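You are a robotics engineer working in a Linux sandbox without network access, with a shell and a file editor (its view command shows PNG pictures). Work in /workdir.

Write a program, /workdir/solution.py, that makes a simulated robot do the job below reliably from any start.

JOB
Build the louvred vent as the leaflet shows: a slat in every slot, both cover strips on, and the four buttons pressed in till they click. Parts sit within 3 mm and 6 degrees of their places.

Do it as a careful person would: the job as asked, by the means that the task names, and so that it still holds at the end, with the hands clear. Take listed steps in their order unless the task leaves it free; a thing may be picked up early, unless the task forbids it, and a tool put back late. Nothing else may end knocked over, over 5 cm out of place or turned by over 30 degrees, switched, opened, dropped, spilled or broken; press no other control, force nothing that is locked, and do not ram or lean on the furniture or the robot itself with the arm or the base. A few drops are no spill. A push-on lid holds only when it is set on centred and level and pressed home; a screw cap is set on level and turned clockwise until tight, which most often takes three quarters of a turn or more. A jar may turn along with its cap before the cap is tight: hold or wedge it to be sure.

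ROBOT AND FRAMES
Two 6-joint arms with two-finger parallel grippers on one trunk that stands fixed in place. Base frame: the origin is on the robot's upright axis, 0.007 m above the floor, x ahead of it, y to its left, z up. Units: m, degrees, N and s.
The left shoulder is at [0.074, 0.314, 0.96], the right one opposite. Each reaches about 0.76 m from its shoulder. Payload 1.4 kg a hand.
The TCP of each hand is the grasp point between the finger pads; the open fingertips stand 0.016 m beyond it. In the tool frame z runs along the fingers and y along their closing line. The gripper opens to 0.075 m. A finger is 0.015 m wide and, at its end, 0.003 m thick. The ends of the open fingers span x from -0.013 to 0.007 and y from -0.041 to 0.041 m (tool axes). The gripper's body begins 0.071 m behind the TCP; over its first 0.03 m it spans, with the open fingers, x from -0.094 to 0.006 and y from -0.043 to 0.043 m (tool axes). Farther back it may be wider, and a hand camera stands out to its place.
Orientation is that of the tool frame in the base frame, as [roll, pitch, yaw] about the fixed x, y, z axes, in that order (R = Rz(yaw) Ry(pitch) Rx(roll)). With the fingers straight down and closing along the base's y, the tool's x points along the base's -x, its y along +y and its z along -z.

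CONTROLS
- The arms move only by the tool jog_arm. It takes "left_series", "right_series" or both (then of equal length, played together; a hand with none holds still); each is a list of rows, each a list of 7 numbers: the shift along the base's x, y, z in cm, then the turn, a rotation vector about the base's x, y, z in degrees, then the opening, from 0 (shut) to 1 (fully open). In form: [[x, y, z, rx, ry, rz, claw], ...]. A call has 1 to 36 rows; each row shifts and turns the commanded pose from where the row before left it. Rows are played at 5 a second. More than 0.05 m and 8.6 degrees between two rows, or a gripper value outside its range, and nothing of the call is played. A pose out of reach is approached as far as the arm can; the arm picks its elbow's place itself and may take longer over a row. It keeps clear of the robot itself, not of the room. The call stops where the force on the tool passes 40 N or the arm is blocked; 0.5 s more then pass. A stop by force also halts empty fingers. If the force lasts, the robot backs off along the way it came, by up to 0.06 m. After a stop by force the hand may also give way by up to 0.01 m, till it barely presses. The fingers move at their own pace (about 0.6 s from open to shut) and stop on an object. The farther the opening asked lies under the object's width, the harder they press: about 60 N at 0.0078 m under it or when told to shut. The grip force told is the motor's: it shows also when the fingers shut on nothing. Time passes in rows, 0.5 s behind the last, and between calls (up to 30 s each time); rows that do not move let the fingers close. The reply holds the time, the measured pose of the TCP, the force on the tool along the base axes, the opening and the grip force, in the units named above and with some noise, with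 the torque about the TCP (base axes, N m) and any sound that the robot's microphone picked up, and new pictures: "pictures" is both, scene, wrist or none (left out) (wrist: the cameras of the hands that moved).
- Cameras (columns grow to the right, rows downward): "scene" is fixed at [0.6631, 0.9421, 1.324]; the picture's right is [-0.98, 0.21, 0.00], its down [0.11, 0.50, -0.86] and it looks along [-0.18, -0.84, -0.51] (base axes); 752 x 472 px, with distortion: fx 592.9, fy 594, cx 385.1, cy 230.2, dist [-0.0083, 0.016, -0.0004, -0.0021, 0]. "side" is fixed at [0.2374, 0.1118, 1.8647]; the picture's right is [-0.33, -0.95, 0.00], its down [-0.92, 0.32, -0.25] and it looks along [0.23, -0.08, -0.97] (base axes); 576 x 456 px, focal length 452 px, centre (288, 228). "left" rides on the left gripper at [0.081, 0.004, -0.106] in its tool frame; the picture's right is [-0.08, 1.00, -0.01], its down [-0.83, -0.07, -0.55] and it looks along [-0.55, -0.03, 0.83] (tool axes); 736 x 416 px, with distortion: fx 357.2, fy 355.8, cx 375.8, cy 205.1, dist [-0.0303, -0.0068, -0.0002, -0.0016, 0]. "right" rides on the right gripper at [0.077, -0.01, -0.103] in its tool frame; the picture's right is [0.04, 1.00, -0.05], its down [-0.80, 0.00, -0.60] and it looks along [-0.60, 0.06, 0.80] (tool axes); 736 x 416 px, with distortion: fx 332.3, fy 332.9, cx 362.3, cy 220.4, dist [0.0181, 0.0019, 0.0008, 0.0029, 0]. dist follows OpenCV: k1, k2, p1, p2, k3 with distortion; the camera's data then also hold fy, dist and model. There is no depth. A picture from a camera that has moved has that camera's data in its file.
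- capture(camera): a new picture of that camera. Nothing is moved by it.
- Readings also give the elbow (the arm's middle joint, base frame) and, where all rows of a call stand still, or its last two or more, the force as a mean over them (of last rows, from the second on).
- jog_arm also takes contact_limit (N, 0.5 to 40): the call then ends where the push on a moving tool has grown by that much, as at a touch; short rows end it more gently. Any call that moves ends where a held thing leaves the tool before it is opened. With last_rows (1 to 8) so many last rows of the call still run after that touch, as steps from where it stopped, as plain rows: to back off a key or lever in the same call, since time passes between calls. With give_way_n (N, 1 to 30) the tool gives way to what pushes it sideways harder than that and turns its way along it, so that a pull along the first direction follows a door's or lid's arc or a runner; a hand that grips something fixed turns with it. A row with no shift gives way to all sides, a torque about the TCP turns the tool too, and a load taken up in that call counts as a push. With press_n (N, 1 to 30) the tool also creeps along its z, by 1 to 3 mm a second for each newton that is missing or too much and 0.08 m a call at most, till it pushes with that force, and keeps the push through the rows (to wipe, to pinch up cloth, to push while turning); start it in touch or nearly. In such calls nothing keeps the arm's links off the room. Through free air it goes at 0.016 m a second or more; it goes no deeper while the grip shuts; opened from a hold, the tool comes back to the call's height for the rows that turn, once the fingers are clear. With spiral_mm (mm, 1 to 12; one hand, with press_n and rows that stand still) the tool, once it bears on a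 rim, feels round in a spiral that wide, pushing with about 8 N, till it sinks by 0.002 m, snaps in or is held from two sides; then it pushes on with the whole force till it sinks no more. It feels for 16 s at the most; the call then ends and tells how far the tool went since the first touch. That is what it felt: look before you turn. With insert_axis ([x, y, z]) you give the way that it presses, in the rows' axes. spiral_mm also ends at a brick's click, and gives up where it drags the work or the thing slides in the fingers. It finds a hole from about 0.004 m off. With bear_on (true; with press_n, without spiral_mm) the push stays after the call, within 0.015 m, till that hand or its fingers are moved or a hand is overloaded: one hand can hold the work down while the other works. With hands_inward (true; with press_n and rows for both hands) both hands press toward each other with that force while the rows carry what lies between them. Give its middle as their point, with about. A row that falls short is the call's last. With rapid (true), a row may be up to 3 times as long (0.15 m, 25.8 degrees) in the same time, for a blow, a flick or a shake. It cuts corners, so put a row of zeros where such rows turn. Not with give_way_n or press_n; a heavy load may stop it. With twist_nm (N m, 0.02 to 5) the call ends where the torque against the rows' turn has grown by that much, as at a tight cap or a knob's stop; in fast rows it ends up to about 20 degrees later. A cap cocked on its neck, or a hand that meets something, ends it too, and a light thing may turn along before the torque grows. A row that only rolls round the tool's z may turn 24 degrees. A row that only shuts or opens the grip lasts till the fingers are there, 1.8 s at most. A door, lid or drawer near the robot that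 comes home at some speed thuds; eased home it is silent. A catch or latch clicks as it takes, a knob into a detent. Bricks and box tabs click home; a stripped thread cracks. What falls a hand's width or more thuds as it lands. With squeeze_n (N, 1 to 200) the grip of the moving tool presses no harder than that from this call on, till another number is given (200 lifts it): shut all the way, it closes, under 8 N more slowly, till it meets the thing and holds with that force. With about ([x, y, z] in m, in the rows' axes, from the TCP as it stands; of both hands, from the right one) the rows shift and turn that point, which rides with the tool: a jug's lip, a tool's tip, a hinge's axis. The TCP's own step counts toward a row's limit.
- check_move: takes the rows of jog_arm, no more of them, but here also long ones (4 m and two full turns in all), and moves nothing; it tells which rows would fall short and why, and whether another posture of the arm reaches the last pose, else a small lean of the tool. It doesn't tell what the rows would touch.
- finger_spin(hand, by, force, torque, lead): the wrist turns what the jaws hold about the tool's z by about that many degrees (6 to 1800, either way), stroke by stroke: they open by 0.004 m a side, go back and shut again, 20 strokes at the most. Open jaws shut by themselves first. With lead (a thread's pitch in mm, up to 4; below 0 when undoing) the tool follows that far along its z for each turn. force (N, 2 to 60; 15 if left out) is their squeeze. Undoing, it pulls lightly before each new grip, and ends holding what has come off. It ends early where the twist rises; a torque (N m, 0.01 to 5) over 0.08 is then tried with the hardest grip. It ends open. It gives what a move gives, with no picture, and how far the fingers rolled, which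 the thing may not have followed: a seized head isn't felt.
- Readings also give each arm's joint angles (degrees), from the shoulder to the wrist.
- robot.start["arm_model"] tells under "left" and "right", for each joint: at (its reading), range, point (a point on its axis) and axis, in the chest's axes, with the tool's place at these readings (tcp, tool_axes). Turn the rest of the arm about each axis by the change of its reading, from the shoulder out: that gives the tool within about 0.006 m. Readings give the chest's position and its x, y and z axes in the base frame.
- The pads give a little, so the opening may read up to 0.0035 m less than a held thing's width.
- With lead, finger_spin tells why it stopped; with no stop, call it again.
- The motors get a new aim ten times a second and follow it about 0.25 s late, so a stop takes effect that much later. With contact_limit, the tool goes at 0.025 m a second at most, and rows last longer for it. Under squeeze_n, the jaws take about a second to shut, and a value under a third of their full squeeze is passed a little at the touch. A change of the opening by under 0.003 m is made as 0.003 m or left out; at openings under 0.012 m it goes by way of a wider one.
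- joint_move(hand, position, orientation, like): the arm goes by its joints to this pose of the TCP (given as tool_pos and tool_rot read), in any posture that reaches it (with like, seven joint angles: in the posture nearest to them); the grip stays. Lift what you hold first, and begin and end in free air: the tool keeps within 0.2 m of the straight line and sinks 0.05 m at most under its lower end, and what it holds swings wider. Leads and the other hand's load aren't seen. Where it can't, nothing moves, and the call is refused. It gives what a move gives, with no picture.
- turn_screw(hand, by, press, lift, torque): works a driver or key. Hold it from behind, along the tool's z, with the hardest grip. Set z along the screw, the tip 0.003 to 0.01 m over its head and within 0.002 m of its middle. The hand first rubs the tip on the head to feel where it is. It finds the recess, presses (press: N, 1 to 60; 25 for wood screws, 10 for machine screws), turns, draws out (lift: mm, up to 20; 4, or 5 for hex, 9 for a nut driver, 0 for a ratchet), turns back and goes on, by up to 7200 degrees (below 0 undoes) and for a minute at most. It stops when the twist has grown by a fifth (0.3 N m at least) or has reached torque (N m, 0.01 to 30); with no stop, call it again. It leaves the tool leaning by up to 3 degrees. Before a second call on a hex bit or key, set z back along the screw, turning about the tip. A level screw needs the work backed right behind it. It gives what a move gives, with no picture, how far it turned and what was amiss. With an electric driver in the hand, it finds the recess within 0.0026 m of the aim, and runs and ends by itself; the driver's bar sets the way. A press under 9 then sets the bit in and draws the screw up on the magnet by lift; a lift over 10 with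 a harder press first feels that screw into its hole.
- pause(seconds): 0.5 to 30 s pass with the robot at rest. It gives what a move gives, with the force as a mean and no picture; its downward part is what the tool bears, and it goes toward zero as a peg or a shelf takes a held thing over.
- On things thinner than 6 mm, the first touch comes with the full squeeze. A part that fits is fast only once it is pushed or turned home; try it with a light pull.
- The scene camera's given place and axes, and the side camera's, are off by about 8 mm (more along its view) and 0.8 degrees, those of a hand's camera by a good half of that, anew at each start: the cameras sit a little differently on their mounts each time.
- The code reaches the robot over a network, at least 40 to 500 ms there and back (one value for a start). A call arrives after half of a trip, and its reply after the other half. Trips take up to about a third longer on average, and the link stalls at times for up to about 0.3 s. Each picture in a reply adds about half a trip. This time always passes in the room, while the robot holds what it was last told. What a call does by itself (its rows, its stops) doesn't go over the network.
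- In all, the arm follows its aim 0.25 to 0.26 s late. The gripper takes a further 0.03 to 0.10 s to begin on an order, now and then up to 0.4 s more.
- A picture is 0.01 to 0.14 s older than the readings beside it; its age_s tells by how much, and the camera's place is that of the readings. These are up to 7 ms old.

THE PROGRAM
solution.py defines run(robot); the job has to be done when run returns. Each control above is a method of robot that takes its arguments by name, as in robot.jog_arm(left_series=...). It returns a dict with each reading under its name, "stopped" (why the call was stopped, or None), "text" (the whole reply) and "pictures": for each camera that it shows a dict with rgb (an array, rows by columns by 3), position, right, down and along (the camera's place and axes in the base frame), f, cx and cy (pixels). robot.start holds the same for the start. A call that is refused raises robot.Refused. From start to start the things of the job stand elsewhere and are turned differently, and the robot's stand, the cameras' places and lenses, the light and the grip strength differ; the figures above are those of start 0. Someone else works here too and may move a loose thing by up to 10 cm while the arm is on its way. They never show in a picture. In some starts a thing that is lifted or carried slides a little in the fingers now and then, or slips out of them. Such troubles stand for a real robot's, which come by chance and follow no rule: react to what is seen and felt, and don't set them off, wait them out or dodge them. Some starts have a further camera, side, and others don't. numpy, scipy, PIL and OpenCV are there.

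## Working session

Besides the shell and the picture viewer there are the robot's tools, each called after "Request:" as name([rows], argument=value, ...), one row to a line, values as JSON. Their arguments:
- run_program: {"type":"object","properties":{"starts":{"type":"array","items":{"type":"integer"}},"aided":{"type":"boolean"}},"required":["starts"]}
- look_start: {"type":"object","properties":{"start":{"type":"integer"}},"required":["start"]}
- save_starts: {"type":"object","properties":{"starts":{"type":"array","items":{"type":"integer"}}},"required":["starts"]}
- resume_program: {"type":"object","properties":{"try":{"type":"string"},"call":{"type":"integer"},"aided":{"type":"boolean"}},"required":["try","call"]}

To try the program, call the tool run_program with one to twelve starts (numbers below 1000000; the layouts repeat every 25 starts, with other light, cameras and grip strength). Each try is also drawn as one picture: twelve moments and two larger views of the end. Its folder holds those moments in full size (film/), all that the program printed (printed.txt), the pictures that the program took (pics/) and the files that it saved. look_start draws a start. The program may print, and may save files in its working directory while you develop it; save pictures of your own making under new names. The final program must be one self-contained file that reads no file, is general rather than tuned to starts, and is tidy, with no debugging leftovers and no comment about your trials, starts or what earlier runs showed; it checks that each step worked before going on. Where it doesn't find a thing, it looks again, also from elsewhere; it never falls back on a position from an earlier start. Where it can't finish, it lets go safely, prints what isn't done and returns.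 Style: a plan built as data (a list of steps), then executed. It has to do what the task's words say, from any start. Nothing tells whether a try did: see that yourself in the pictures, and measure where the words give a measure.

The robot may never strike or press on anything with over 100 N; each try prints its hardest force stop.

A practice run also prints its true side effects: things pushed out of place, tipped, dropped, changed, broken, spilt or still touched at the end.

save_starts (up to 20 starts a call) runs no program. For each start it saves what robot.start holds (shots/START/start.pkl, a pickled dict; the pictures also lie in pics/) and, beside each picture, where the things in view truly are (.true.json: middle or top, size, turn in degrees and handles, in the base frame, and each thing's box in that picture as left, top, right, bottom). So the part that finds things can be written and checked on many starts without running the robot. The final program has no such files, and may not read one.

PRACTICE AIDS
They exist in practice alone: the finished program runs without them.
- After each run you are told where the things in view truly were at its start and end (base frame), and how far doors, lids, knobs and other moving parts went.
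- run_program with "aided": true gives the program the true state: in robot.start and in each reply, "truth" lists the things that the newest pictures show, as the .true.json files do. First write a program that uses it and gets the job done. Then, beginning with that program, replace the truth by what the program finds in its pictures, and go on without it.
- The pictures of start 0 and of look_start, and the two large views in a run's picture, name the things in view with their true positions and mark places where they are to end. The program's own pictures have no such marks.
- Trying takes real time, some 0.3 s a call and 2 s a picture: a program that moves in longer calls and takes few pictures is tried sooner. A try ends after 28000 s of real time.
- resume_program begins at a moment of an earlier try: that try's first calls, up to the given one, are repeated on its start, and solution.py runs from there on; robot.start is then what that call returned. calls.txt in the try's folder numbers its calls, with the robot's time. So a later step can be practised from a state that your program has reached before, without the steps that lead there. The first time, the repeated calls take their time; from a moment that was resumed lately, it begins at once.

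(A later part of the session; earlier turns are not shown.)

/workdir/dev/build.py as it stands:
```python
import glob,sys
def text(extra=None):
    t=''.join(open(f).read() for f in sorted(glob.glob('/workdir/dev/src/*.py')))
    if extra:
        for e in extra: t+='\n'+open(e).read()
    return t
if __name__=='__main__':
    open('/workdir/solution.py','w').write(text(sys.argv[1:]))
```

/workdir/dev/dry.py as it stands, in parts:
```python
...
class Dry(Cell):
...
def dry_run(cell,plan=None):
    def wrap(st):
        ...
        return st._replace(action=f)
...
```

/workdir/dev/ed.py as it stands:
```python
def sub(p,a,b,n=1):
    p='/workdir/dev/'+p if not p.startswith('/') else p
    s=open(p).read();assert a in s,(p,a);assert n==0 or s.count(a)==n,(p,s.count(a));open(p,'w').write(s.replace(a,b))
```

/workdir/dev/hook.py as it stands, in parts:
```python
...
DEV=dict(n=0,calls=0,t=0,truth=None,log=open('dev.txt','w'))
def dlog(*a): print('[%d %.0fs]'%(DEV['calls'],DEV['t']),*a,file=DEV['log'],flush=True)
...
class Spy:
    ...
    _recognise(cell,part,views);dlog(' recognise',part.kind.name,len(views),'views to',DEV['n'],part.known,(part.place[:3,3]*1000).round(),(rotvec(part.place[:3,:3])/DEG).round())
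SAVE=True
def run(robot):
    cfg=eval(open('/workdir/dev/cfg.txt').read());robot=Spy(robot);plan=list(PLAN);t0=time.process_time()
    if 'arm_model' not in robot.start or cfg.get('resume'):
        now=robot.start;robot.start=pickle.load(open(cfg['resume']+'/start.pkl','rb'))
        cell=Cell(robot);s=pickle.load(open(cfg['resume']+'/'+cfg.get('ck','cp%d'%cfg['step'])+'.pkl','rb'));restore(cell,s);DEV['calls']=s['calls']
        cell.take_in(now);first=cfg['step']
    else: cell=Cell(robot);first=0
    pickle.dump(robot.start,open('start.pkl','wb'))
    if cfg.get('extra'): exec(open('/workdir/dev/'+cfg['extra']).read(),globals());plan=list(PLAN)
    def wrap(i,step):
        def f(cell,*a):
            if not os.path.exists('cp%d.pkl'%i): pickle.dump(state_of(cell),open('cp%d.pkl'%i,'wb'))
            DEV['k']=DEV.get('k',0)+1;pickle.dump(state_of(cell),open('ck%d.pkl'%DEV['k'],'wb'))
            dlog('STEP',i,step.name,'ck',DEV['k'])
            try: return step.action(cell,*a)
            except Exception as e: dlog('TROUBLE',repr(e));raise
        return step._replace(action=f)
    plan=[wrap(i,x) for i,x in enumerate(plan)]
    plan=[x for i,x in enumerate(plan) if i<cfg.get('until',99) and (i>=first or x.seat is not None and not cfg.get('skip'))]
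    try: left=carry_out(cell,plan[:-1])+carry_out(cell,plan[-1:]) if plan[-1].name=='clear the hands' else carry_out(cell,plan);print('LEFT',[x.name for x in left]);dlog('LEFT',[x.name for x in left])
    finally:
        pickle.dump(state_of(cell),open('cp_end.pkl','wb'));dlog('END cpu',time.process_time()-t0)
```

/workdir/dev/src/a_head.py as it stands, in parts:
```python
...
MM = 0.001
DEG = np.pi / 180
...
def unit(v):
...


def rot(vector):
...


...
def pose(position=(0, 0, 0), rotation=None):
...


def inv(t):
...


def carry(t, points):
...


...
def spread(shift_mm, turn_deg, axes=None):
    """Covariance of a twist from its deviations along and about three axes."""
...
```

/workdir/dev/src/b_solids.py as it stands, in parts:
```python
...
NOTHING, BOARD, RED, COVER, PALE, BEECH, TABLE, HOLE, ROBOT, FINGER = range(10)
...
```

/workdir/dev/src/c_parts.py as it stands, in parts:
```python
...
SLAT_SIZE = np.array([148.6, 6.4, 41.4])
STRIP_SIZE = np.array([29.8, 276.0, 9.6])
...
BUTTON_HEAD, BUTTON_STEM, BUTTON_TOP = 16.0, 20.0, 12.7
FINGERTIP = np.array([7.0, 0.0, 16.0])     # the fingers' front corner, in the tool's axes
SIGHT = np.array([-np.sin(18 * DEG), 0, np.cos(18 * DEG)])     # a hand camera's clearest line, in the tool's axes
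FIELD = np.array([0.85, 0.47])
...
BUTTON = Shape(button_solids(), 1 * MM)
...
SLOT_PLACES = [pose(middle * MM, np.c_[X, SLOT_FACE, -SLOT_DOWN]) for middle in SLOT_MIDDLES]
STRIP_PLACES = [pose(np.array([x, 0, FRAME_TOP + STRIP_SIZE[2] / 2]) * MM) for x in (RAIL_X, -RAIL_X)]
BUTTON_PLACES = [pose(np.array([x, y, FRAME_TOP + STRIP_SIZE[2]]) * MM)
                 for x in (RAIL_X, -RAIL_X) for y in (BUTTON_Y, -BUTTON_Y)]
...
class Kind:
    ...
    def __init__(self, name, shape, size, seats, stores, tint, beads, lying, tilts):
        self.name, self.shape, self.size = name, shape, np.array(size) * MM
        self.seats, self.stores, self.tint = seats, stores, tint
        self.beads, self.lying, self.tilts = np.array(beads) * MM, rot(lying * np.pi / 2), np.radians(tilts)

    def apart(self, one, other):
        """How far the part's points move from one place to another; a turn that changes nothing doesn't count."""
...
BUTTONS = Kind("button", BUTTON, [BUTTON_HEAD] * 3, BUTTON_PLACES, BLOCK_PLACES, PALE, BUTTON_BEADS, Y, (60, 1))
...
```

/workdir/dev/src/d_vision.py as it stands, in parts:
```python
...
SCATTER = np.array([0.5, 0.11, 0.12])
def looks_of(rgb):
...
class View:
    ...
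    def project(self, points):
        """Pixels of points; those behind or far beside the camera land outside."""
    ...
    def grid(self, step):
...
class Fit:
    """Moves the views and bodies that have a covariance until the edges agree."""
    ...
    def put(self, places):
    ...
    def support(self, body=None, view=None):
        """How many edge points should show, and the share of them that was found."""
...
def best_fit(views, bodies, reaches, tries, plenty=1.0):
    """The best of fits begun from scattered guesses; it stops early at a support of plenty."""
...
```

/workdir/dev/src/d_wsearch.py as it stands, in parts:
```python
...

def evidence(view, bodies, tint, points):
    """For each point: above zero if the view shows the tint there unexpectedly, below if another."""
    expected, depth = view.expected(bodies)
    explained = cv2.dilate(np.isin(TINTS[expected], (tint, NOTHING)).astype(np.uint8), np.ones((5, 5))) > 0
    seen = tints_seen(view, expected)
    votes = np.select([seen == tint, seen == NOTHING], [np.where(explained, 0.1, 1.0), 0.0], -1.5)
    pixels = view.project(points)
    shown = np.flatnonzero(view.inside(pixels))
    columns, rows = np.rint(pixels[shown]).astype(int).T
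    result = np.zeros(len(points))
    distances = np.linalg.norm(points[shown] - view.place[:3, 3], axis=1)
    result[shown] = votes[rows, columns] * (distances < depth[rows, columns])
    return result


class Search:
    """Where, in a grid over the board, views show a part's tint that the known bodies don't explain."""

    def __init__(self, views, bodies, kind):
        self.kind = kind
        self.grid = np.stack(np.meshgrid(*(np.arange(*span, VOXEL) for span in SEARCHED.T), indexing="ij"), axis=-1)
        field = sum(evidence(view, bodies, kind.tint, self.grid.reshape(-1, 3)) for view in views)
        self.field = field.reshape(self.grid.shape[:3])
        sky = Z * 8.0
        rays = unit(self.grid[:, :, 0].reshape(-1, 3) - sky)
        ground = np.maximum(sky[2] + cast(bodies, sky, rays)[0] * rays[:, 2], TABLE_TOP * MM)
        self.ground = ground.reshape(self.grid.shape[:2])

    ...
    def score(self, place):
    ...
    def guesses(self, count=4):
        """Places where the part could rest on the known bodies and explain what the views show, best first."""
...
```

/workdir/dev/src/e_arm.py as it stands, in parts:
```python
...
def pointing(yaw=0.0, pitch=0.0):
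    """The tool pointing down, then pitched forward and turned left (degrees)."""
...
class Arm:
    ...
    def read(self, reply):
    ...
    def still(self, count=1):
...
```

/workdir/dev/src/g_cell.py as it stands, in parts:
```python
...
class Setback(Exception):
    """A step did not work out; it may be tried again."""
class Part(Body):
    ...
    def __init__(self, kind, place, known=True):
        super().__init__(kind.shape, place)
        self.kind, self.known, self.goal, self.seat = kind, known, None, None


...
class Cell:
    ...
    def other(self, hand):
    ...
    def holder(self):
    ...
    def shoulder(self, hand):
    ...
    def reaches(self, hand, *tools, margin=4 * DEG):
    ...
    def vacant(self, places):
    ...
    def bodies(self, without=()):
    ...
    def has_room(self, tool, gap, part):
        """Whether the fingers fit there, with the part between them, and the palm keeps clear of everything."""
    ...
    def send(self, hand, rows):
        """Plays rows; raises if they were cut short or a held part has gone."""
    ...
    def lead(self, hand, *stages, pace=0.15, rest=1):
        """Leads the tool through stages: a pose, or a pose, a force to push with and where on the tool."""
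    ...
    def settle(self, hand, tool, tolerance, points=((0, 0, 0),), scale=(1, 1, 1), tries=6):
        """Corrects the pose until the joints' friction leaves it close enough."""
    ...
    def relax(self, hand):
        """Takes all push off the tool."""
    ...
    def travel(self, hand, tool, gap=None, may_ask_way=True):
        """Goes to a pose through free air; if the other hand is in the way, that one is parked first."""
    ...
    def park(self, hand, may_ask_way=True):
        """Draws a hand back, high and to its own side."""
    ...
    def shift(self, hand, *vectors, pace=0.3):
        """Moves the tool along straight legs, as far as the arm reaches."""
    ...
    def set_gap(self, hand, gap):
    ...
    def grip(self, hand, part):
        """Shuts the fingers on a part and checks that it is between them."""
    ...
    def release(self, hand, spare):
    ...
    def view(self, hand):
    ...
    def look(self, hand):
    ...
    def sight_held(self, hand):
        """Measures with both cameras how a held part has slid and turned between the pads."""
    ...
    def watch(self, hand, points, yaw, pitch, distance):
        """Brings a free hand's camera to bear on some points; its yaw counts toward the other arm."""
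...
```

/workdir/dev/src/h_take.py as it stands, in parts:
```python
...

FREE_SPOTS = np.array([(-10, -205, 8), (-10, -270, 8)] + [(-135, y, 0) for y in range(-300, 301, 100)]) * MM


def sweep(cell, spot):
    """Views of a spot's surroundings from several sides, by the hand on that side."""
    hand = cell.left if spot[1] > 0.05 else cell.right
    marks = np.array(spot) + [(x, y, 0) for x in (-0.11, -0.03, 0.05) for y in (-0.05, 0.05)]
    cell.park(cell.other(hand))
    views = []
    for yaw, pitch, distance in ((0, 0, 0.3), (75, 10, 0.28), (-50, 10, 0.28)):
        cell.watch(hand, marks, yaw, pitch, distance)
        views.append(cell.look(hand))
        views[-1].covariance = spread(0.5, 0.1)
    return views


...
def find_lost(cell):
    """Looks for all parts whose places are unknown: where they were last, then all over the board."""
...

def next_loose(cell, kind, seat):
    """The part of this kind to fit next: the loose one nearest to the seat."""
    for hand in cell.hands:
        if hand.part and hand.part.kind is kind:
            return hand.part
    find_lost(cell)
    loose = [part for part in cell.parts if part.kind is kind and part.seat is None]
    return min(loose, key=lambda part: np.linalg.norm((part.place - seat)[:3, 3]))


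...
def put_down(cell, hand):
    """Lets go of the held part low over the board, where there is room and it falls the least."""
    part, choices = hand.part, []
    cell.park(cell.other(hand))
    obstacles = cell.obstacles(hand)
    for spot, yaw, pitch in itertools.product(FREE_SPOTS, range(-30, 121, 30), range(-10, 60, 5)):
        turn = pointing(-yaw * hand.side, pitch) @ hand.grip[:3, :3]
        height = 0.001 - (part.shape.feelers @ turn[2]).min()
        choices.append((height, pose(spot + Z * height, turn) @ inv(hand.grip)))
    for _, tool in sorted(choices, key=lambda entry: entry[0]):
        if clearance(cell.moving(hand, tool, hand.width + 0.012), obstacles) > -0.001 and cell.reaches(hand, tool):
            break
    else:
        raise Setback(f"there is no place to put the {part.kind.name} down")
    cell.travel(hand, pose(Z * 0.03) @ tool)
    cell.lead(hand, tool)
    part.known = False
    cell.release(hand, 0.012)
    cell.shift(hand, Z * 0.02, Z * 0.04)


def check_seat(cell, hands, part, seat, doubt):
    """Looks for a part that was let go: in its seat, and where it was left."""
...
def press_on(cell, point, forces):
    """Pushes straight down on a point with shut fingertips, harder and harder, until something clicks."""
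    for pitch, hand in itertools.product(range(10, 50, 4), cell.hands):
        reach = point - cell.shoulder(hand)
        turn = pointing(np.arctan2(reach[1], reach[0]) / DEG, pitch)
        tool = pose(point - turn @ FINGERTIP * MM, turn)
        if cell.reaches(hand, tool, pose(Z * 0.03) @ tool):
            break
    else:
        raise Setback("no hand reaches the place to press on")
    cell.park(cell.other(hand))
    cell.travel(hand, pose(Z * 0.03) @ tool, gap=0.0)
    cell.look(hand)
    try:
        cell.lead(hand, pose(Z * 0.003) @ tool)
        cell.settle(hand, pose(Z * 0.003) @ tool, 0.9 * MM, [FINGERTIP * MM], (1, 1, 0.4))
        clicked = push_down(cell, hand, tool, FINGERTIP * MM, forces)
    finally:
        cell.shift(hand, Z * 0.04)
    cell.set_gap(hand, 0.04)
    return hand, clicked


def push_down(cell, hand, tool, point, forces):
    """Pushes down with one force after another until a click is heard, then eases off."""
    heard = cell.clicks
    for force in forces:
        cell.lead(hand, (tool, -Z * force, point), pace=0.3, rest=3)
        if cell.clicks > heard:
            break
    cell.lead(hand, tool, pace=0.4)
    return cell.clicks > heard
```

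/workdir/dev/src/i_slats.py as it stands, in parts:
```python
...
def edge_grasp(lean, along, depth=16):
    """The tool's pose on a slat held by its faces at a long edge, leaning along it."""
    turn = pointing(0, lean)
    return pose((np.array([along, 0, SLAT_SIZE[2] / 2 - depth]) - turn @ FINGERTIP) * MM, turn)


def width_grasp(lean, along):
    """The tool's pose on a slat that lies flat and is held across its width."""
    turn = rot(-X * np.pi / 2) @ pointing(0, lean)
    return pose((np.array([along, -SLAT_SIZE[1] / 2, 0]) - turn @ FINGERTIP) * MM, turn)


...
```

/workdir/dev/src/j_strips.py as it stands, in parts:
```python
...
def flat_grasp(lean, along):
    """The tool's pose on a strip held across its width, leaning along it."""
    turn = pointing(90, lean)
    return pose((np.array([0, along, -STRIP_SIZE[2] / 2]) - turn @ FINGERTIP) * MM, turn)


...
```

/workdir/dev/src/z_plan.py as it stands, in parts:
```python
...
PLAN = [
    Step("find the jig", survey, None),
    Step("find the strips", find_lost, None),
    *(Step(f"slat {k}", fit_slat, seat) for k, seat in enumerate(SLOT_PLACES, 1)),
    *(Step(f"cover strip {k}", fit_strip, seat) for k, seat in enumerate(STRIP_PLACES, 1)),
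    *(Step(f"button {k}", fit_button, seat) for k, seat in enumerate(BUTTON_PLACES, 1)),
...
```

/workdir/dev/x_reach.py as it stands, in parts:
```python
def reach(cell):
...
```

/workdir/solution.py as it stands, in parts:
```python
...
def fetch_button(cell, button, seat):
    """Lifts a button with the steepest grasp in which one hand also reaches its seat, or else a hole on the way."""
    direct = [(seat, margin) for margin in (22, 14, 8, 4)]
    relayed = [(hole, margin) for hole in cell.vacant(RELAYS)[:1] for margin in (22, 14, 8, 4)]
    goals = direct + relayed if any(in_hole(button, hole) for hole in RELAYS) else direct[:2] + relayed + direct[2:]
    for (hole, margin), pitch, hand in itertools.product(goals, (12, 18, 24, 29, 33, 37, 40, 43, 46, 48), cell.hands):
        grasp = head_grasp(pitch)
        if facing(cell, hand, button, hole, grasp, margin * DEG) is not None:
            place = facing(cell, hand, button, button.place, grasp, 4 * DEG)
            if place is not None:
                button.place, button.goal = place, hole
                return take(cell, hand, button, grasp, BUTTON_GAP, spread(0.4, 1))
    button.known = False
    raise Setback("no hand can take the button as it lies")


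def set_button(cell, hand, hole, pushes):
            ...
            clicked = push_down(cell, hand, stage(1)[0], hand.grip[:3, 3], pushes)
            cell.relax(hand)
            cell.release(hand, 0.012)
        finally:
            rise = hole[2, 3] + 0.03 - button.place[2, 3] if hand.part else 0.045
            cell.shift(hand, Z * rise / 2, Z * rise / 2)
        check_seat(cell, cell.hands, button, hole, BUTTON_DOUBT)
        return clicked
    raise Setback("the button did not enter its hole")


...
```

```bash
cd /workdir && mv dev/stat.py dev/near.py && cat > dev/src/k_buttons.py <<'E'


# ---------------------------------------------------------------- buttons
# A button's own axes: z up along its stem, from the underside of its head.

GRIPPED_PUSHES = (3, 8, 12, 16)     # beyond these the pads slide on the head
FINGERTIP_PUSHES = (3, 9, 15, 19, 23, 26, 29)
RELAYS = BUTTON_PLACES[2:]     # both hands reach these holes
HALF_IN = 11.0     # at this height (mm) the hole guides the stem, and the catch is still out of reach
BUTTON_GAP = 0.028
BUTTON_DOUBT = spread(np.array([0.3, 0.3, 2.5]), 0.1)
HEAD_GRASPS = [grasp_with(FINGERTIP, (-1.5, 0, 2.5), pointing(0, pitch))
               for pitch in (12, 18, 24, 29, 33, 37, 40, 43, 46, 48)]
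SIDE_GRASPS = [grasp_with((1.3, 0, 13), (0, 0, 3.5), pointing(0, pitch))
               for pitch in (46, 53, 40, 60, -33, -40, 80, -55, 100, -80, 120, -110, 150, -150)]


def in_hole(button, hole):
    return np.linalg.norm((button.place - hole)[:2, 3]) < 2 * MM and BUTTONS.apart(button.place, hole) < 12 * MM


def facing(cell, hand, button, place, grasp, margin, up=0.0):
    """A button's place, turned about its stem so that the hand can hold it so far (mm) above; None if it can't."""
    ahead = unit((place[:3, 3] - cell.shoulder(hand)) * [1, 1, 0])

    def awkwardness(turned):
        _, closing, along = (turned @ grasp)[:3, :3].T
        return 2 * abs(closing[2]) + along @ (Z - ahead) + 9 * (closing @ np.cross(Z, ahead) < -0.4)

    spun = [place @ pose(rotation=rot(Z * spin * DEG)) for spin in range(0, 360, 10)]
    for turned in sorted(spun, key=awkwardness)[:8]:
        tool, hover = (pose(Z * height * MM) @ turned @ grasp for height in (up, 30))
        if cell.reaches(hand, tool, hover, margin=margin) and cell.has_room(tool, BUTTON_GAP, button):
            return turned


def fetch_button(cell, button, seat):
    """Lifts a button with the steepest grasp in which the hand also reaches its seat, or else a hole on the way."""
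    upright = button.place[2, 2] > 0.9
    ways = [(hand, grasp, facing(cell, hand, button, button.place, grasp, 4 * DEG))
            for grasp, hand in itertools.product(HEAD_GRASPS if upright else SIDE_GRASPS, cell.hands)]
    ways = [way for way in ways if way[2] is not None]
    if not ways:
        button.known = False
        raise Setback("no hand can take the button as it lies")
    goals = list(itertools.product([seat] + cell.vacant(RELAYS), (22, 14, 8, 4)))
    if not any(in_hole(button, hole) for hole in RELAYS):
        goals = goals[:2] + goals[4:] + goals[2:4]
    plans = ((hole, hand, grasp, place) for (hole, margin), (hand, grasp, place) in itertools.product(goals, ways)
             if facing(cell, hand, button, hole, grasp, margin * DEG, 0 if upright else HALF_IN / 2) is not None)
    button.goal, hand, grasp, button.place = next(plans, (None, *ways[0]))
    take(cell, hand, button, grasp, BUTTON_GAP, spread(0.4, 1) if upright else spread(1.2, 4), button.place[2, :3])


def set_button(cell, hand, seat):
    """Lowers the held button into the hole that is its goal, pushes it home if that is its seat, and lets go.

    If its stem lands on the rim, it is lifted and aimed anew.
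    """
    button, hole = hand.part, hand.part.goal

    def stage(up):
        return pose(Z * up * MM) @ turned @ inv(hand.grip)

    def way():
        found = None if hole is None else facing(cell, hand, button, hole, inv(hand.grip), 0.0, HALF_IN / 2)
        if found is None:
            put_down(cell, hand)
            raise Setback("the button needs another grasp")
        return found

    turned = way()
    cell.park(cell.other(hand))
    cell.travel(hand, stage(30))
    cell.watch(cell.other(hand), hole[:3, 3] + np.outer((0.003, 0.012, 0.022), Z), 60, 20, 0.2)
    for _ in range(5):
        cell.sight_held(hand)
        turned = way()
        cell.lead(hand, stage(BUTTON_STEM + 3))
        cell.settle(hand, stage(BUTTON_STEM + 3), 1.0 * MM, carry(hand.grip, [-Z * BUTTON_STEM * MM]), (1, 1, 0.4))
        heard = cell.clicks
        try:
            cell.lead(hand, stage(16), (stage(HALF_IN + 1), -Z * 0.5, hand.grip[:3, 3]), pace=0.08, rest=2)
            if button.place[2, 3] - hole[2, 3] > 15 * MM:
                continue
            if hole is seat and carry(inv(hand.grip), FINGER_END * MM)[:, 2].min() > 0:
                push_down(cell, hand, stage(1), hand.grip[:3, 3], GRIPPED_PUSHES)
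            cell.relax(hand)
            cell.release(hand, 0.012)
        finally:
            button.clicked = cell.clicks > heard
            if button.clicked and hand.part:
                cell.release(hand, 0.012)
            rise = hole[2, 3] + 0.03 - button.place[2, 3] if hand.part else 0.045
            cell.shift(hand, Z * rise / 2, Z * rise / 2)
        return check_seat(cell, cell.hands, button, hole, BUTTON_DOUBT)
    raise Setback("the button did not enter its hole")


def fit_button(cell, seat):
    button = next_loose(cell, BUTTONS, seat)
    for _ in range(3):
        if cell.holder() or not (button.clicked or in_hole(button, seat)):
            if not cell.holder():
                fetch_button(cell, button, seat)
            set_button(cell, cell.holder(), seat)
    if in_hole(button, seat) and not button.clicked:
        heard = cell.clicks
        try:
            hand = press_on(cell, seat[:3, 3] + Z * (BUTTON_TOP + 2) * MM, FINGERTIP_PUSHES)
        finally:
            button.clicked = cell.clicks > heard
        check_seat(cell, [hand], button, seat, BUTTON_DOUBT)
    button.seat = next((hole for hole in BUTTON_PLACES if button.clicked and in_hole(button, hole)), None)
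    if button.seat is None:
        button.clicked = False
        raise Setback("the button has not clicked home")
    button.place = button.seat
E
cat > /tmp/e4.py <<'E'
exec(open('/workdir/dev/ed.py').read())
sub('src/c_parts.py','''FINGERTIP = np.array([7.0, 0.0, 16.0])     # the fingers' front corner, in the tool's axes
''','''FINGER_END = np.array([[7.0, 0.0, 16.0], [-4.3, 0.0, 16.0]])     # front and back corner, in the tool's axes
FINGERTIP = FINGER_END[0]
''')
sub('src/g_cell.py','''        self.kind, self.known, self.goal, self.seat = kind, known, None, None
''','''        self.kind, self.known = kind, known
        self.goal, self.seat, self.clicked = None, None, False
''')
sub('src/h_take.py','''def sweep(''','''def grasp_with(on_tool, on_part, turn):
    """The tool's pose on a part, turned so, that brings a point of the tool to a point of the part (mm)."""
    return pose((on_part - turn @ on_tool) * MM, turn)


def sweep(''')
sub('src/i_slats.py','''    turn = pointing(0, lean)
    return pose((np.array([along, 0, SLAT_SIZE[2] / 2 - depth]) - turn @ FINGERTIP) * MM, turn)
''','''    return grasp_with(FINGERTIP, (along, 0, SLAT_SIZE[2] / 2 - depth), pointing(0, lean))
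''')
sub('src/i_slats.py','''    turn = rot(-X * np.pi / 2) @ pointing(0, lean)
    return pose((np.array([along, -SLAT_SIZE[1] / 2, 0]) - turn @ FINGERTIP) * MM, turn)
''','''    return grasp_with(FINGERTIP, (along, -SLAT_SIZE[1] / 2, 0), rot(-X * np.pi / 2) @ pointing(0, lean))
''')
sub('src/j_strips.py','''    turn = pointing(90, lean)
    return pose((np.array([0, along, -STRIP_SIZE[2] / 2]) - turn @ FINGERTIP) * MM, turn)
''','''    return grasp_with(FINGERTIP, (0, along, -STRIP_SIZE[2] / 2), pointing(90, lean))
''')
sub('src/h_take.py','''        turn = pointing(np.arctan2(reach[1], reach[0]) / DEG, pitch)
        tool = pose(point - turn @ FINGERTIP * MM, turn)
''','''        tool = grasp_with(FINGERTIP, point / MM, pointing(np.arctan2(reach[1], reach[0]) / DEG, pitch))
''')
sub('src/h_take.py','clicked = push_down(cell, hand, tool, FINGERTIP','push_down(cell, hand, tool, FINGERTIP')
sub('src/h_take.py','    return hand, clicked\n','    return hand\n')
sub('src/h_take.py','    return cell.clicks > heard\n','')
sub('src/h_take.py','''harder and harder, until something clicks."""''','''harder and harder; gives the hand that did it."""''')
sub('src/h_take.py','''where there is room and it falls the least."""''','''where it falls the least and is easily taken again."""''')
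sub('src/h_take.py','''range(-30, 121, 30), range(-10, 60, 5)):
        turn = pointing(-yaw * hand.side, pitch) @ hand.grip[:3, :3]
        height = 0.001 - (part.shape.feelers @ turn[2]).min()
        choices.append((height, pose(''','''range(-90, 121, 30), range(-40, 60, 5)):
        turn = pointing(-yaw * hand.side, pitch) @ hand.grip[:3, :3]
        height = 0.001 - (part.shape.feelers @ turn[2]).min()
        cost = np.ptp(part.shape.feelers @ turn[2]) + 0.1 * spot[0] + 0.01 * abs(turn[0, 2])
        choices.append((cost, pose(''')
sub('hook.py','''SAVE=True''','''_take=take
def take(cell,hand,part,*a,**k):
    _take(cell,hand,part,*a,**k);i=cell.parts.index(part);ch=DEV.get('chaos') or {}
    if ch.get(i): ch[i]-=1;dlog('CHAOS drop',part.kind.name);hand.claw=1.;cell.send(hand,hand.still(2));cell.set_gap(hand,0.)
SAVE=True''')
sub('hook.py',"robot=Spy(robot);","robot=Spy(robot);DEV['chaos']=cfg.get('chaos');")
E
python3 /tmp/e4.py; cat > dev/t_lying.py <<'E'
# dry recovery of lying buttons: python3 dev/t_lying.py first last
import sys;A=sys.argv[1:];__name__='x'
exec(open('/workdir/dev/dry.py').read())
import io,contextlib
def lying(x,y,yaw,tilt): return pose((x,y,.008 if abs(y)<.4 and x>-.17 else .001),rot(Z*yaw*DEG)@rot(-Y*(90-tilt)*DEG))
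def recognise(cell,part,views):
    p=part.place;part.known=True;part.place=lying(p[0,3],p[1,3],np.degrees(np.arctan2(-p[1,2],-p[0,2])),cell.lean)
_take=take
def take(cell,hand,part,grasp,*a): print('take',hand.name[0],round(np.degrees(np.arctan2(grasp[0,2],-grasp[2,2]))),'roll',round(np.degrees(np.arcsin((part.place@grasp)[2,1]))),'->',None if part.goal is None else [i for i,h in enumerate(BUTTON_PLACES) if h is part.goal][0]);_take(cell,hand,part,grasp,*a)
sweep=lambda cell,spot:[]
for n in range(int(A[0]),int(A[1])+1):
    c=Dry(n%25,n);r=c.rng;k=r.integers(4);t0=time.time()
    for p,s in zip(c.parts[:9+k],SLOT_PLACES+STRIP_PLACES+BUTTON_PLACES): p.place=p.seat=s;p.known=True
    for h in c.hands: c.where='';c.park(h)
    b=c.parts[9+k];c.lean=r.choice([0,12,12]);w=(r.uniform(-.12,.1),r.choice([r.uniform(-.318,-.3),r.uniform(-.44,-.388)]),r.uniform(-180,180));b.place=lying(*w,c.lean)
    next_loose=lambda cell,kind,seat:(find_lost(cell),b)[1]
    o=io.StringIO()
    with contextlib.redirect_stdout(o): left=dry_run(c,[PLAN[11+k]])
    print(n,'LEFT' if left else 'ok','seat',k,np.round(np.array(w)*[1000,1000,1]),c.lean,'cpu %.0f worst %.0f'%(time.time()-t0,c.worst[0]*1000),re.sub('button \d: ','',o.getvalue()).replace('\n','; ').replace('the button needs another grasp','down')[:150],c.notes[:1],flush=True)
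E
(python3 dev/t_lying.py 0 9 > /tmp/o1 & python3 dev/t_lying.py 10 19 > /tmp/o2; wait; cat /tmp/o1 /tmp/o2)
```

```text
0 ok seat 2 [ -54. -430.  -49.] 12 cpu 7 worst 4 take r -33 roll 0 -> 3; take l 18 roll 0 -> 2;  []
1 LEFT seat 0 [  78. -406.  -74.] 0 cpu 9 worst 30 no hand can take the button as it lies; no hand can take the button as it lies; no hand can take the button as it lies; no hand can take the button as []
2 ok seat 0 [ -86. -306. -101.] 12 cpu 4 worst 6 take r 46 roll -10 -> 0;  []
3 ok seat 2 [ -19. -314.    1.] 12 cpu 5 worst 4 take r -33 roll 0 -> 3; take l 24 roll 0 -> 2;  []
4 ok seat 3 [ -54. -309.   72.] 12 cpu 3 worst 4 take r -33 roll 0 -> 3;  []
5 ok seat 2 [ -49. -398.  117.] 12 cpu 6 worst 3 take r 53 roll 49 -> 2;  []
6 ok seat 0 [  15. -424.   93.] 12 cpu 6 worst 5 take r 53 roll 10 -> 2; take l 33 roll 0 -> 0;  []
7 ok seat 3 [-102. -406.   70.] 12 cpu 3 worst 5 take r 46 roll 0 -> 3;  []
8 ok seat 0 [  17. -426.  103.] 0 cpu 10 worst 5 take r 100 roll 10 -> None; down; take r 46 roll 0 -> 2; take l 33 roll 0 -> 0;  []
9 LEFT seat 2 [  58. -401. -161.] 12 cpu 9 worst 30 no hand can take the button as it lies; no hand can take the button as it lies; no hand can take the button as it lies; no hand can take the button as []
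10 ok seat 0 [  53. -301. -105.] 12 cpu 7 worst 4 take r 60 roll -10 -> 2; take r 40 roll 0 -> 0;  []
11 LEFT seat 3 [  -3. -402. -127.] 0 cpu 9 worst 30 no hand can take the button as it lies; no hand can take the button as it lies; no hand can take the button as it lies; no hand can take the button as []
12 ok seat 2 [  71. -309.  -19.] 12 cpu 5 worst 4 take r -33 roll 0 -> 3; take l 29 roll 0 -> 2;  []
13 ok seat 3 [ -24. -415.   26.] 12 cpu 4 worst 5 take r -33 roll 0 -> 3;  []
14 ok seat 0 [  -6. -310. -166.] 12 cpu 10 worst 3 take r 80 roll 0 -> None; down; take r 46 roll 0 -> 2; take l 40 roll 0 -> 0;  []
15 LEFT seat 2 [  77. -309.  -32.] 12 cpu 9 worst 30 no hand can take the button as it lies; no hand can take the button as it lies; no hand can take the button as it lies; no hand can take the button as []
16 LEFT seat 0 [  52. -409.   29.] 0 cpu 9 worst 30 no hand can take the button as it lies; no hand can take the button as it lies; no hand can take the button as it lies; no hand can take the button as []
17 ok seat 3 [ -14. -437. -129.] 12 cpu 7 worst 4 take r 80 roll 0 -> None; down; take r 46 roll 0 -> 3;  []
18 ok seat 3 [ -18. -424.  -70.] 12 cpu 4 worst 5 take r -40 roll 0 -> 3;  []
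19 ok seat 1 [  -0. -304.  -66.] 12 cpu 3 worst 3 take r 46 roll 0 -> 1;  []/workdir/dev/t_lying.py:19: SyntaxWarning: invalid escape sequence '\d'
  print(n,'LEFT' if left else 'ok','seat',k,np.round(np.array(w)*[1000,1000,1]),c.lean,'cpu %.0f worst %.0f'%(time.time()-t0,c.worst[0]*1000),re.sub('button \d: ','',o.getvalue()).replace('\n','; ').replace('the button needs another grasp','down')[:150],c.notes[:1],flush=True)
/workdir/dev/t_lying.py:19: SyntaxWarning: invalid escape sequence '\d'
  print(n,'LEFT' if left else 'ok','seat',k,np.round(np.array(w)*[1000,1000,1]),c.lean,'cpu %.0f worst %.0f'%(time.time()-t0,c.worst[0]*1000),re.sub('button \d: ','',o.getvalue()).replace('\n','; ').replace('the button needs another grasp','down')[:150],c.notes[:1],flush=True)
```

```bash
cd /workdir && sed -i "s/re.sub('button/re.sub(r'button/" dev/t_lying.py; cat > dev/res.sh <<'E'
#!/bin/bash
# res.sh run step [extra cfg] : sets cfg for resume at a step, prints the call number
cd /workdir; echo "dict(resume='/workdir/runs/$1',step=$2,$3)" > dev/cfg.txt; python3 dev/build.py dev/hook.py; grep -m1 "STEP $2 " runs/$1/dev.txt
E
chmod +x dev/res.sh; dev/res.sh 022_start9 11 "chaos={9:1,10:1,11:1,12:1}"
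```

```text
[301 643s] STEP 11 button 1 ck 12
```

Request:
resume_program(try="022_start9", call=301, aided=true)

```text
start 9: the program ran to its end; ended at 1605 s after 269 calls; force stops 0; side effects: none; picture: runs/023_start9/film.png
truly, at the start (base frame, m): louvre slat middle [0.526, 0.328, 0.78], turned 95.0 degrees; louvre slat middle [0.53, 0.296, 0.78], turned 95.0 degrees; louvre slat middle [0.533, 0.264, 0.78], turned 95.0 degrees; louvre slat middle [0.536, 0.232, 0.78], turned 95.0 degrees; louvre slat middle [0.539, 0.2, 0.78], turned 95.0 degrees; louvre slat middle [0.542, 0.168, 0.78], turned 95.0 degrees; louvre slat middle [0.545, 0.137, 0.78], turned 95.0 degrees; cover strip middle [0.552, -0.258, 0.766], turned -176.0 degrees; cover strip middle [0.58, -0.331, 0.766], turned -162.0 degrees; beech button middle [0.511, -0.403, 0.772], turned -7.0 degrees; beech button middle [0.56, -0.398, 0.772], turned -158.0 degrees; beech button middle [0.61, -0.394, 0.772], turned -13.0 degrees; beech button middle [0.66, -0.389, 0.772], turned -142.0 degrees
truly, at the end (base frame, m): louvre slat middle [0.552, 0.051, 0.775], turned -84.0 degrees; louvre slat middle [0.556, 0.019, 0.775], turned -84.0 degrees; louvre slat middle [0.559, -0.013, 0.775], turned -84.0 degrees; louvre slat middle [0.561, -0.045, 0.775], turned -84.0 degrees; louvre slat middle [0.565, -0.076, 0.775], turned -84.0 degrees; louvre slat middle [0.568, -0.108, 0.775], turned -84.0 degrees; louvre slat middle [0.571, -0.14, 0.775], turned -84.0 degrees; cover strip middle [0.643, -0.036, 0.8], turned -85.0 degrees; cover strip middle [0.48, -0.053, 0.8], turned -85.0 degrees; beech button middle [0.469, 0.065, 0.801], turned 53.0 degrees; beech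 button middle [0.655, -0.154, 0.801], turned -132.0 degrees; beech button middle [0.632, 0.081, 0.801], turned 51.0 degrees; beech button middle [0.492, -0.17, 0.801], turned 137.0 degrees
button 1: a button slipped out of the right hand
button 1: a button slipped out of the right hand
button 2: a button slipped out of the right hand
button 2: a button is not to be seen
button 3: a button slipped out of the right hand
button 4: no hand can take the button as it lies
LEFT []
```

```bash
cd /workdir; grep "STEP\|TRUTH\|recognise\|TROUBLE\|CHAOS\|grip\|heard" runs/023_start9/dev.txt | sed 's/  */ /g' | cut -c1-120
```

```text
[301 0s] STEP 11 button 1 ck 1
[308 656s] grip right None 14.3
[309 658s] CHAOS drop button
[311 661s] TROUBLE Setback('a button slipped out of the right hand')
[311 661s] STEP 11 button 1 ck 2
[315 669s] TRUTH button [ 114. -387. 7.] yaw -127.0 tilt 81 off 106
[319 680s] recognise button 3 views to 4 False [ 63. -351. 83.] [ -0. -1. -10.]
[325 702s] recognise button 6 views to 7 False [ 63. -351. 83.] [ -0. -1. -10.]
[331 743s] recognise button 9 views to 10 False [ 63. -351. 83.] [ -0. -1. -10.]
[338 791s] recognise button 12 views to 13 True [ 110. -384. 8.] [-82. 12. 146.]
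[344 832s] grip right None 14.3
[345 833s] CHAOS drop button
[347 836s] TROUBLE Setback('a button slipped out of the right hand')
[347 836s] STEP 11 button 1 ck 3
[351 843s] TRUTH button [ 15. -351. 19.] yaw -14.0 tilt 0 off 50
[355 852s] recognise button 3 views to 17 False [ 14. -352. 78.] [ 0. 0. -10.]
[361 872s] recognise button 6 views to 20 True [ 15. -352. 24.] [0. 0. 0.]
[366 901s] grip right None 14.3
[385 948s] grip left None 14.3
[394 967s] jog_arm ['heard: snap']
[400 972s] STEP 12 button 2 ck 4
[404 983s] grip right None 14.3
[405 985s] CHAOS drop button
[407 988s] TROUBLE Setback('a button slipped out of the right hand')
[407 988s] STEP 12 button 2 ck 5
[411 997s] TRUTH button [ -35. -352. 19.] yaw -158.0 tilt 0 off 50
[415 1009s] recognise button 3 views to 30 False [ -35. -352. 76.] [ 0. 0. -20.]
[421 1033s] recognise button 6 views to 33 False [ -35. -352. 76.] [ 0. 0. -20.]
[427 1078s] recognise button 9 views to 36 False [ -35. -352. 76.] [ 0. 0. -20.]
[434 1127s] recognise button 12 views to 39 False [ -35. -352. 76.] [ 0. 0. -20.]
[441 1177s] recognise button 15 views to 42 False [ -35. -352. 76.] [ 0. 0. -20.]
[448 1228s] recognise button 18 views to 45 False [ -35. -352. 76.] [ 0. 0. -20.]
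[448 1228s] TROUBLE Setback('a button is not to be seen')
[448 1228s] STEP 12 button 2 ck 6
[455 1274s] recognise button 3 views to 48 False [ -35. -352. 76.] [ 0. 0. -20.]
[461 1295s] recognise button 6 views to 51 False [ -35. -352. 76.] [ 0. 0. -20.]
[467 1340s] recognise button 9 views to 54 True [ -35. -353. 24.] [1. 0. 0.]
[472 1378s] grip right None 14.3
[481 1399s] jog_arm ['heard: snap']
[487 1405s] STEP 13 button 3 ck 7
[492 1416s] grip right None 14.3
[493 1418s] CHAOS drop button
[495 1420s] TROUBLE Setback('a button slipped out of the right hand')
[495 1420s] STEP 13 button 3 ck 8
[499 1430s] TRUTH button [ -86. -353. 19.] yaw -7.0 tilt 0 off 201
[503 1442s] recognise button 3 views to 61 True [ -86. -353. 24.] [-0. 0. -0.]
[508 1459s] grip right None 14.3
[518 1480s] jog_arm ['heard: snap']
[524 1486s] STEP 14 button 4 ck 9
[524 1486s] TROUBLE Setback('no hand can take the button as it lies')
[524 1486s] STEP 14 button 4 ck 10
[527 1497s] TRUTH button [ 114. -388. 7.] yaw -129.0 tilt 77 off 275
[531 1508s] recognise button 3 views to 67 False [ 110. -384. 8.] [-82. 12. 146.]
[537 1529s] recognise button 6 views to 70 True [ 111. -386. 9.] [-92. 28. 118.]
[542 1544s] grip right None 14.3
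[565 1594s] jog_arm ['heard: snap']
[569 1599s] STEP 15 clear the hands ck 11
```

```bash
cd /workdir; for a in "15 17" "28 30" "65 67" "2 4"; do python3 dev/t_rec.py 023_start9 $a | sed 's/  */ /g'; done
```

```text
 [ 117. -394. 10.] 0.91 -> [ 115. -394. 7.] [-10. 136. 3.] 35 0.58 ev -3.4 -0.05 score -0.26
 [ 127. -407. 1.] 0.61 -> [ 128. -399. -4.] [ 87. 77. -65.] 19 0.57 ev -0.6 -0.01 score -0.11
 [-107. 375. 7.] 0.55 -> [-106. 373. -0.] [-57. 73. 60.] 9 0.54 ev -2.5 -0.06 score -0.31
 [ 196. -215. -1.] 0.3 -> [ 202. -209. 10.] [-112. 14. 126.] 40 0.3 ev -3.9 -0.06 score 0.3
 [ 15. -352. 24.] -0.21 -> [ 15. -352. 24.] [0. 0. 0.] 22 0.8 ev 7.6 0.15 score -0.21
 [ 65. -352. 24.] 0.19 -> [ 67. -352. 25.] [ 0. 0. -0.] 35 0.51 ev -2.1 -0.03 score -0.01
 [ 82. -118. 51.] -1.28 -> [ 80. -116. 48.] [-0. 0. 0.] 12 0.41 ev -9.4 -0.22 score -1.5
023_start9 button False [ 14. -352. 78.] 11.4s
 [ 120. -395. 9.] 1.16 -> [ 117. -393. 4.] [ -3. 121. 1.] 37 0.59 ev -0.0 -0.0 score 0.02
 [ 70. -424. -1.] 0.3 -> [ 74. -413. 2.] [-75. 54. 88.] 50 0.28 ev -5.7 -0.07 score 0.1
 [ 38. -435. -1.] 0.3 -> [ 43. -414. 4.] [-70. 58. 82.] 55 0.31 ev -2.2 -0.03 score -0.1
 [ 179. -354. -1.] 0.3 -> [ 181. -357. 3.] [ 53. 69. -61.] 69 0.24 ev -1.1 -0.01 score 0.3
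 [ -35. -352. 24.] 0.19 -> [ -36. -352. 24.] [-0. 0. -0.] 42 0.79 ev 10.4 0.14 score 0.19
 [ 15. -352. 24.] 0.15 -> [ 17. -350. 26.] [ 0. -0. -0.] 43 0.39 ev 0.3 0.0 score 0.19
 [ 65. -352. 24.] 0.19 -> [ 61. -346. 17.] [-0. -0. 0.] 19 0.47 ev 0.7 0.01 score 0.02
023_start9 button False [ -35. -352. 76.] 8.4s
 [ 109. -383. 8.] 2.55 -> [ 110. -386. 9.] [-93. 29. 121.] 37 0.8 ev 7.8 0.12 score 1.56
023_start9 button True [ 110. -386. 9.] 1.5s
 [ 108. -385. 8.] 2.42 -> [ 106. -382. 11.] [ 26. 110. -19.] 55 0.62 ev 5.9 0.07 score 1.9
 [ 233. -165. -1.] 0.3 -> [ 235. -151. 1.] [-25. 79. 29.] 64 0.33 ev 0.1 0.0 score -0.5
 [ 166. -154. -1.] 0.3 -> [ 159. -159. -12.] [-56. 66. 66.] 14 0.55 ev -2.5 -0.06 score -0.15
 [ 227. -285. -1.] 0.3 -> [ 227. -287. 0.] [-107. 18. 125.] 29 0.32 ev -2.1 -0.04 score 0.3
 [ 65. -352. 24.] 0.19 -> [ 69. -351. 23.] [-0. 0. 0.] 41 0.48 ev -2.8 -0.04 score 0.19
 [ 82. -118. 51.] -1.88 -> [ 92. -112. 61.] [-0. 1. 0.] 43 0.38 ev -4.6 -0.06 score -0.43
 [ -82. -118. 51.] -0.94 -> [ -90. -115. 53.] [-0. -0. 0.] 16 0.26 ev -3.9 -0.09 score -0.94
023_start9 button False [ 63. -351. 83.] 9.2s
```

View /tmp/m.png

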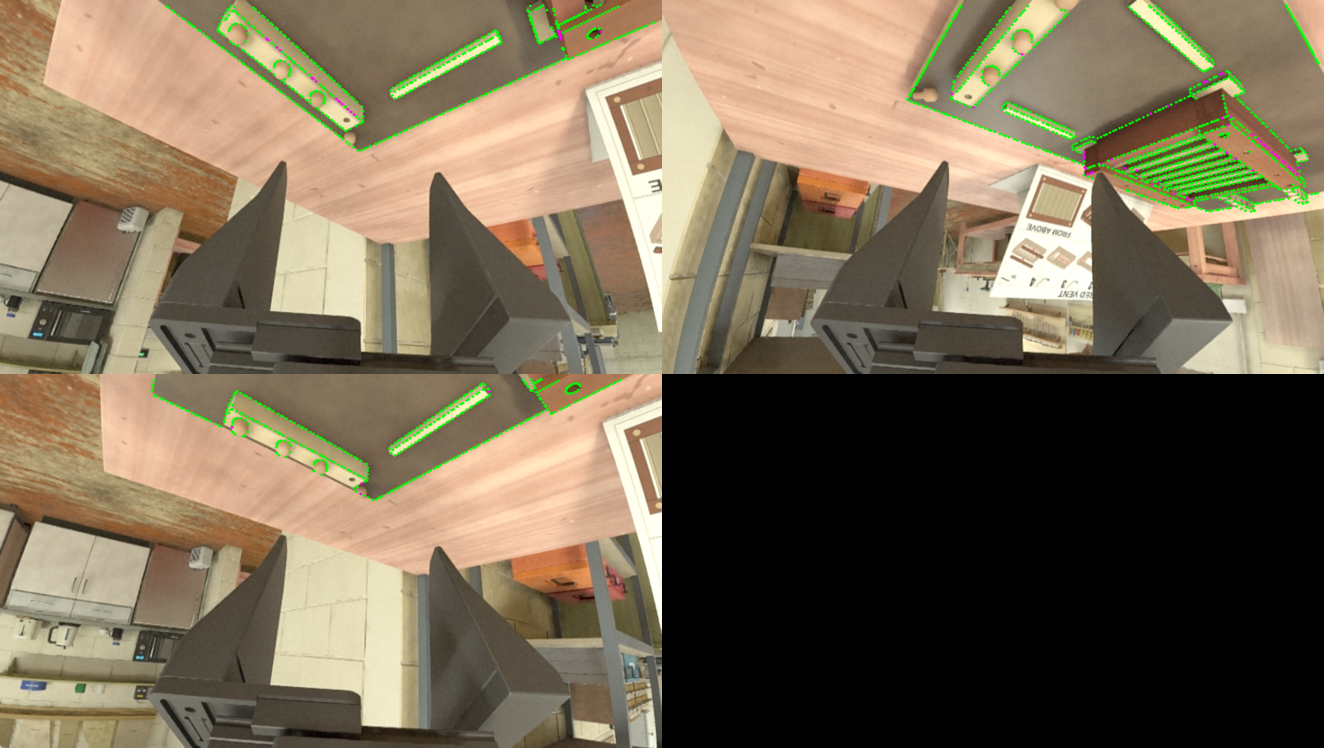

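```bash
cd /workdir && cat > /tmp/e5.py <<'E'
exec(open('/workdir/dev/ed.py').read())
s=open('/workdir/dev/src/h_take.py').read()
a,b=s.index('def sweep'),s.index('def next_loose')
s=s[:a]+'''def sweep(cell, spot, wide):
    """Views of a spot from several sides, by the hand on that side; the wider, the farther off."""
    hand = cell.left if spot[1] > 0.05 else cell.right
    marks = spot + wide * np.array([(x, y, 0) for x in (-0.11, -0.03, 0.05) for y in (-0.05, 0.05)])
    cell.park(cell.other(hand))
    views = []
    for yaw, pitch in ((0, 0), (75, 10), (-50, 10)):
        cell.watch(hand, marks, yaw, pitch, 0.16 + 0.12 * wide)
        views.append(cell.look(hand))
        views[-1].covariance = spread(0.5, 0.1)
    return views


def recognise(cell, part, views):
    """Searches the views for a part. Its place is known again if it explains edges that nothing else does."""
    search, last, found = Search(views, cell.bodies(), part), part.place, []
    sockets = sorted(cell.vacant(part.kind.seats + part.kind.stores), key=lambda place: part.kind.apart(place, last))
    without = Fit(views, cell.bodies(), (3,))
    plain = without.evidence()
    for place in sockets[:1] + search.guesses() + sockets[1:3]:
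        without.put(without.places)
        part.place, part.covariance = place, spread(*part.kind.vagueness)
        fit = best_fit(views, cell.bodies() + [part], (20, 10, 5, 3), 3, plenty=0.65)
        gain, (count, share) = fit.evidence() - plain, fit.support(part)
        tinted = 0.05 * np.clip(search.score(part.place), -2, 2)
        if gain > 2 + 0.07 * count and share + tinted > 0.63 - 0.02 * cell.setbacks:
            found.append((gain, part.place))
            if share > 0.76:
                break
    part.known, part.covariance = bool(found), None
    part.place = max(found, key=lambda entry: entry[0], default=(0, last))[1]


def find_lost(cell):
    """Looks for all parts whose places are unknown: where they were last, then all over the board."""
    views = []
    for part in [part for part in cell.parts if not part.known]:
        last = np.clip(part.place[:3, 3], (-0.1, -0.38, 0.02), (0.08, 0.36, 0.02))
        if views:
            recognise(cell, part, views[-6:])
        for spot in [last] + sorted(LOOKOUTS, key=lambda spot: np.linalg.norm(spot - last)):
            if not part.known:
                views += sweep(cell, spot, 1.0)
                recognise(cell, part, views[-6:])
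        if part.known and part.kind is BUTTONS and part.place[2, 2] < 0.9:
            part.known = False
            recognise(cell, part, sweep(cell, part.place[:3, 3], 0.15))
        if not part.known:
            raise Setback(f"a {part.kind.name} is not to be seen")


'''+s[b:]
s=s.replace('''FREE_SPOTS =''','''LOOKOUTS = np.array([(x, y, 20) for x in (-70, 70) for y in (-340, -190, 0, 190, 340)]) * MM
FREE_SPOTS =''')
open('/workdir/dev/src/h_take.py','w').write(s)
sub('src/d_wsearch.py','''    def __init__(self, views, bodies, kind):
        self.kind = kind
''','''    def __init__(self, views, bodies, part):
        self.kind = part.kind
''')
sub('src/d_wsearch.py','''        field = sum(evidence(view, bodies, kind.tint, self.grid.reshape(-1, 3)) for view in views)
        self.field = field.reshape(self.grid.shape[:3])
''','''        points = self.grid.reshape(-1, 3)
        field = sum(evidence(view, bodies, part.kind.tint, points) for view in views)
        nearness = 1 / (1 + np.sum((points - part.place[:3, 3]) ** 2, axis=1) / 0.25 ** 2)
        self.field = np.minimum(field, field * nearness).reshape(self.grid.shape[:3])
''')
sub('src/d_wsearch.py','''    pixels = view.project(points)
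    shown =''','''    bare_table = cv2.erode((expected == TABLE).astype(np.uint8), np.ones((9, 9))) > 0
    votes[bare_table] = blotches(view)[bare_table]
    pixels = view.project(points)
    shown =''')
sub('src/d_wsearch.py','''def evidence(''','''def blotches(view):
    """How much each pixel stands out from its surroundings, from -0.4 to 0.6."""
    rgb = view.image.astype(np.uint8)
    odd = np.linalg.norm((looks_of(rgb) - looks_of(cv2.medianBlur(rgb, 61))) / SCATTER, axis=-1)
    return np.minimum(cv2.GaussianBlur(odd, (0, 0), 2), 1) - 0.4


def evidence(''')
sub('src/c_parts.py','''        self.seats, self.stores, self.tint = seats, stores, tint
''','''        self.seats, self.stores, self.tint = seats, stores, tint
        self.vagueness = (3, 15) if shape is BUTTON else (6, 4)     # of a first guess at its place: mm, degrees
''')
sub('t_lying.py','lambda cell,spot:','lambda cell,spot,w:')
E
python3 /tmp/e5.py; for a in "15 17" "28 30" "65 67" "2 4"; do python3 dev/t_rec.py 023_start9 $a | sed 's/  */ /g' | tail -4; done; python3 dev/t_rec.py 021_start3 32 34 | tail -1;  python3 dev/t_rec.py 022_start10 13 15 | grep ^022; dev/res.sh 022_start12 11 "chaos={9:2,10:2,11:2,12:1}"
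```

```text
 [ 15. -352. 24.] -0.22 -> [ 15. -352. 23.] [ 1. -0. 2.] 43 0.82 ev 13.2 0.18 score -0.22
023_start9 button True [ 15. -352. 23.] 1.9s
 [ -35. -352. 24.] 0.18 -> [ -35. -353. 24.] [-2. -2. -1.] 29 0.79 ev 9.3 0.16 score 0.18
023_start9 button True [ -35. -353. 24.] 1.7s
 [ 65. -352. 24.] 0.18 -> [ 67. -353. 24.] [5. 6. 1.] 37 0.45 ev -0.1 -0.0 score -0.02
 [ 109. -384. 8.] 2.55 -> [ 110. -386. 9.] [-91. 30. 118.] 39 0.82 ev 7.5 0.11 score 1.56
023_start9 button True [ 110. -386. 9.] 3.0s
 [ 65. -352. 24.] 0.18 -> [ 67. -351. 25.] [ 5. 4. -0.] 38 0.42 ev -4.6 -0.07 score 0.18
 [ 112. -387. 7.] 1.91 -> [ 111. -386. 9.] [-96. 32. 115.] 39 0.78 ev 6.6 0.1 score 1.84
023_start9 button True [ 111. -386. 9.] 2.7s
021_start3 slat True [ -7. 278.  27.] 2.2s
022_start10 strip True [   4. -270.   13.] 3.9s
022_start10 strip True [  -7. -195.   13.] 3.8s
[286 654s] STEP 11 button 1 ck 12
```

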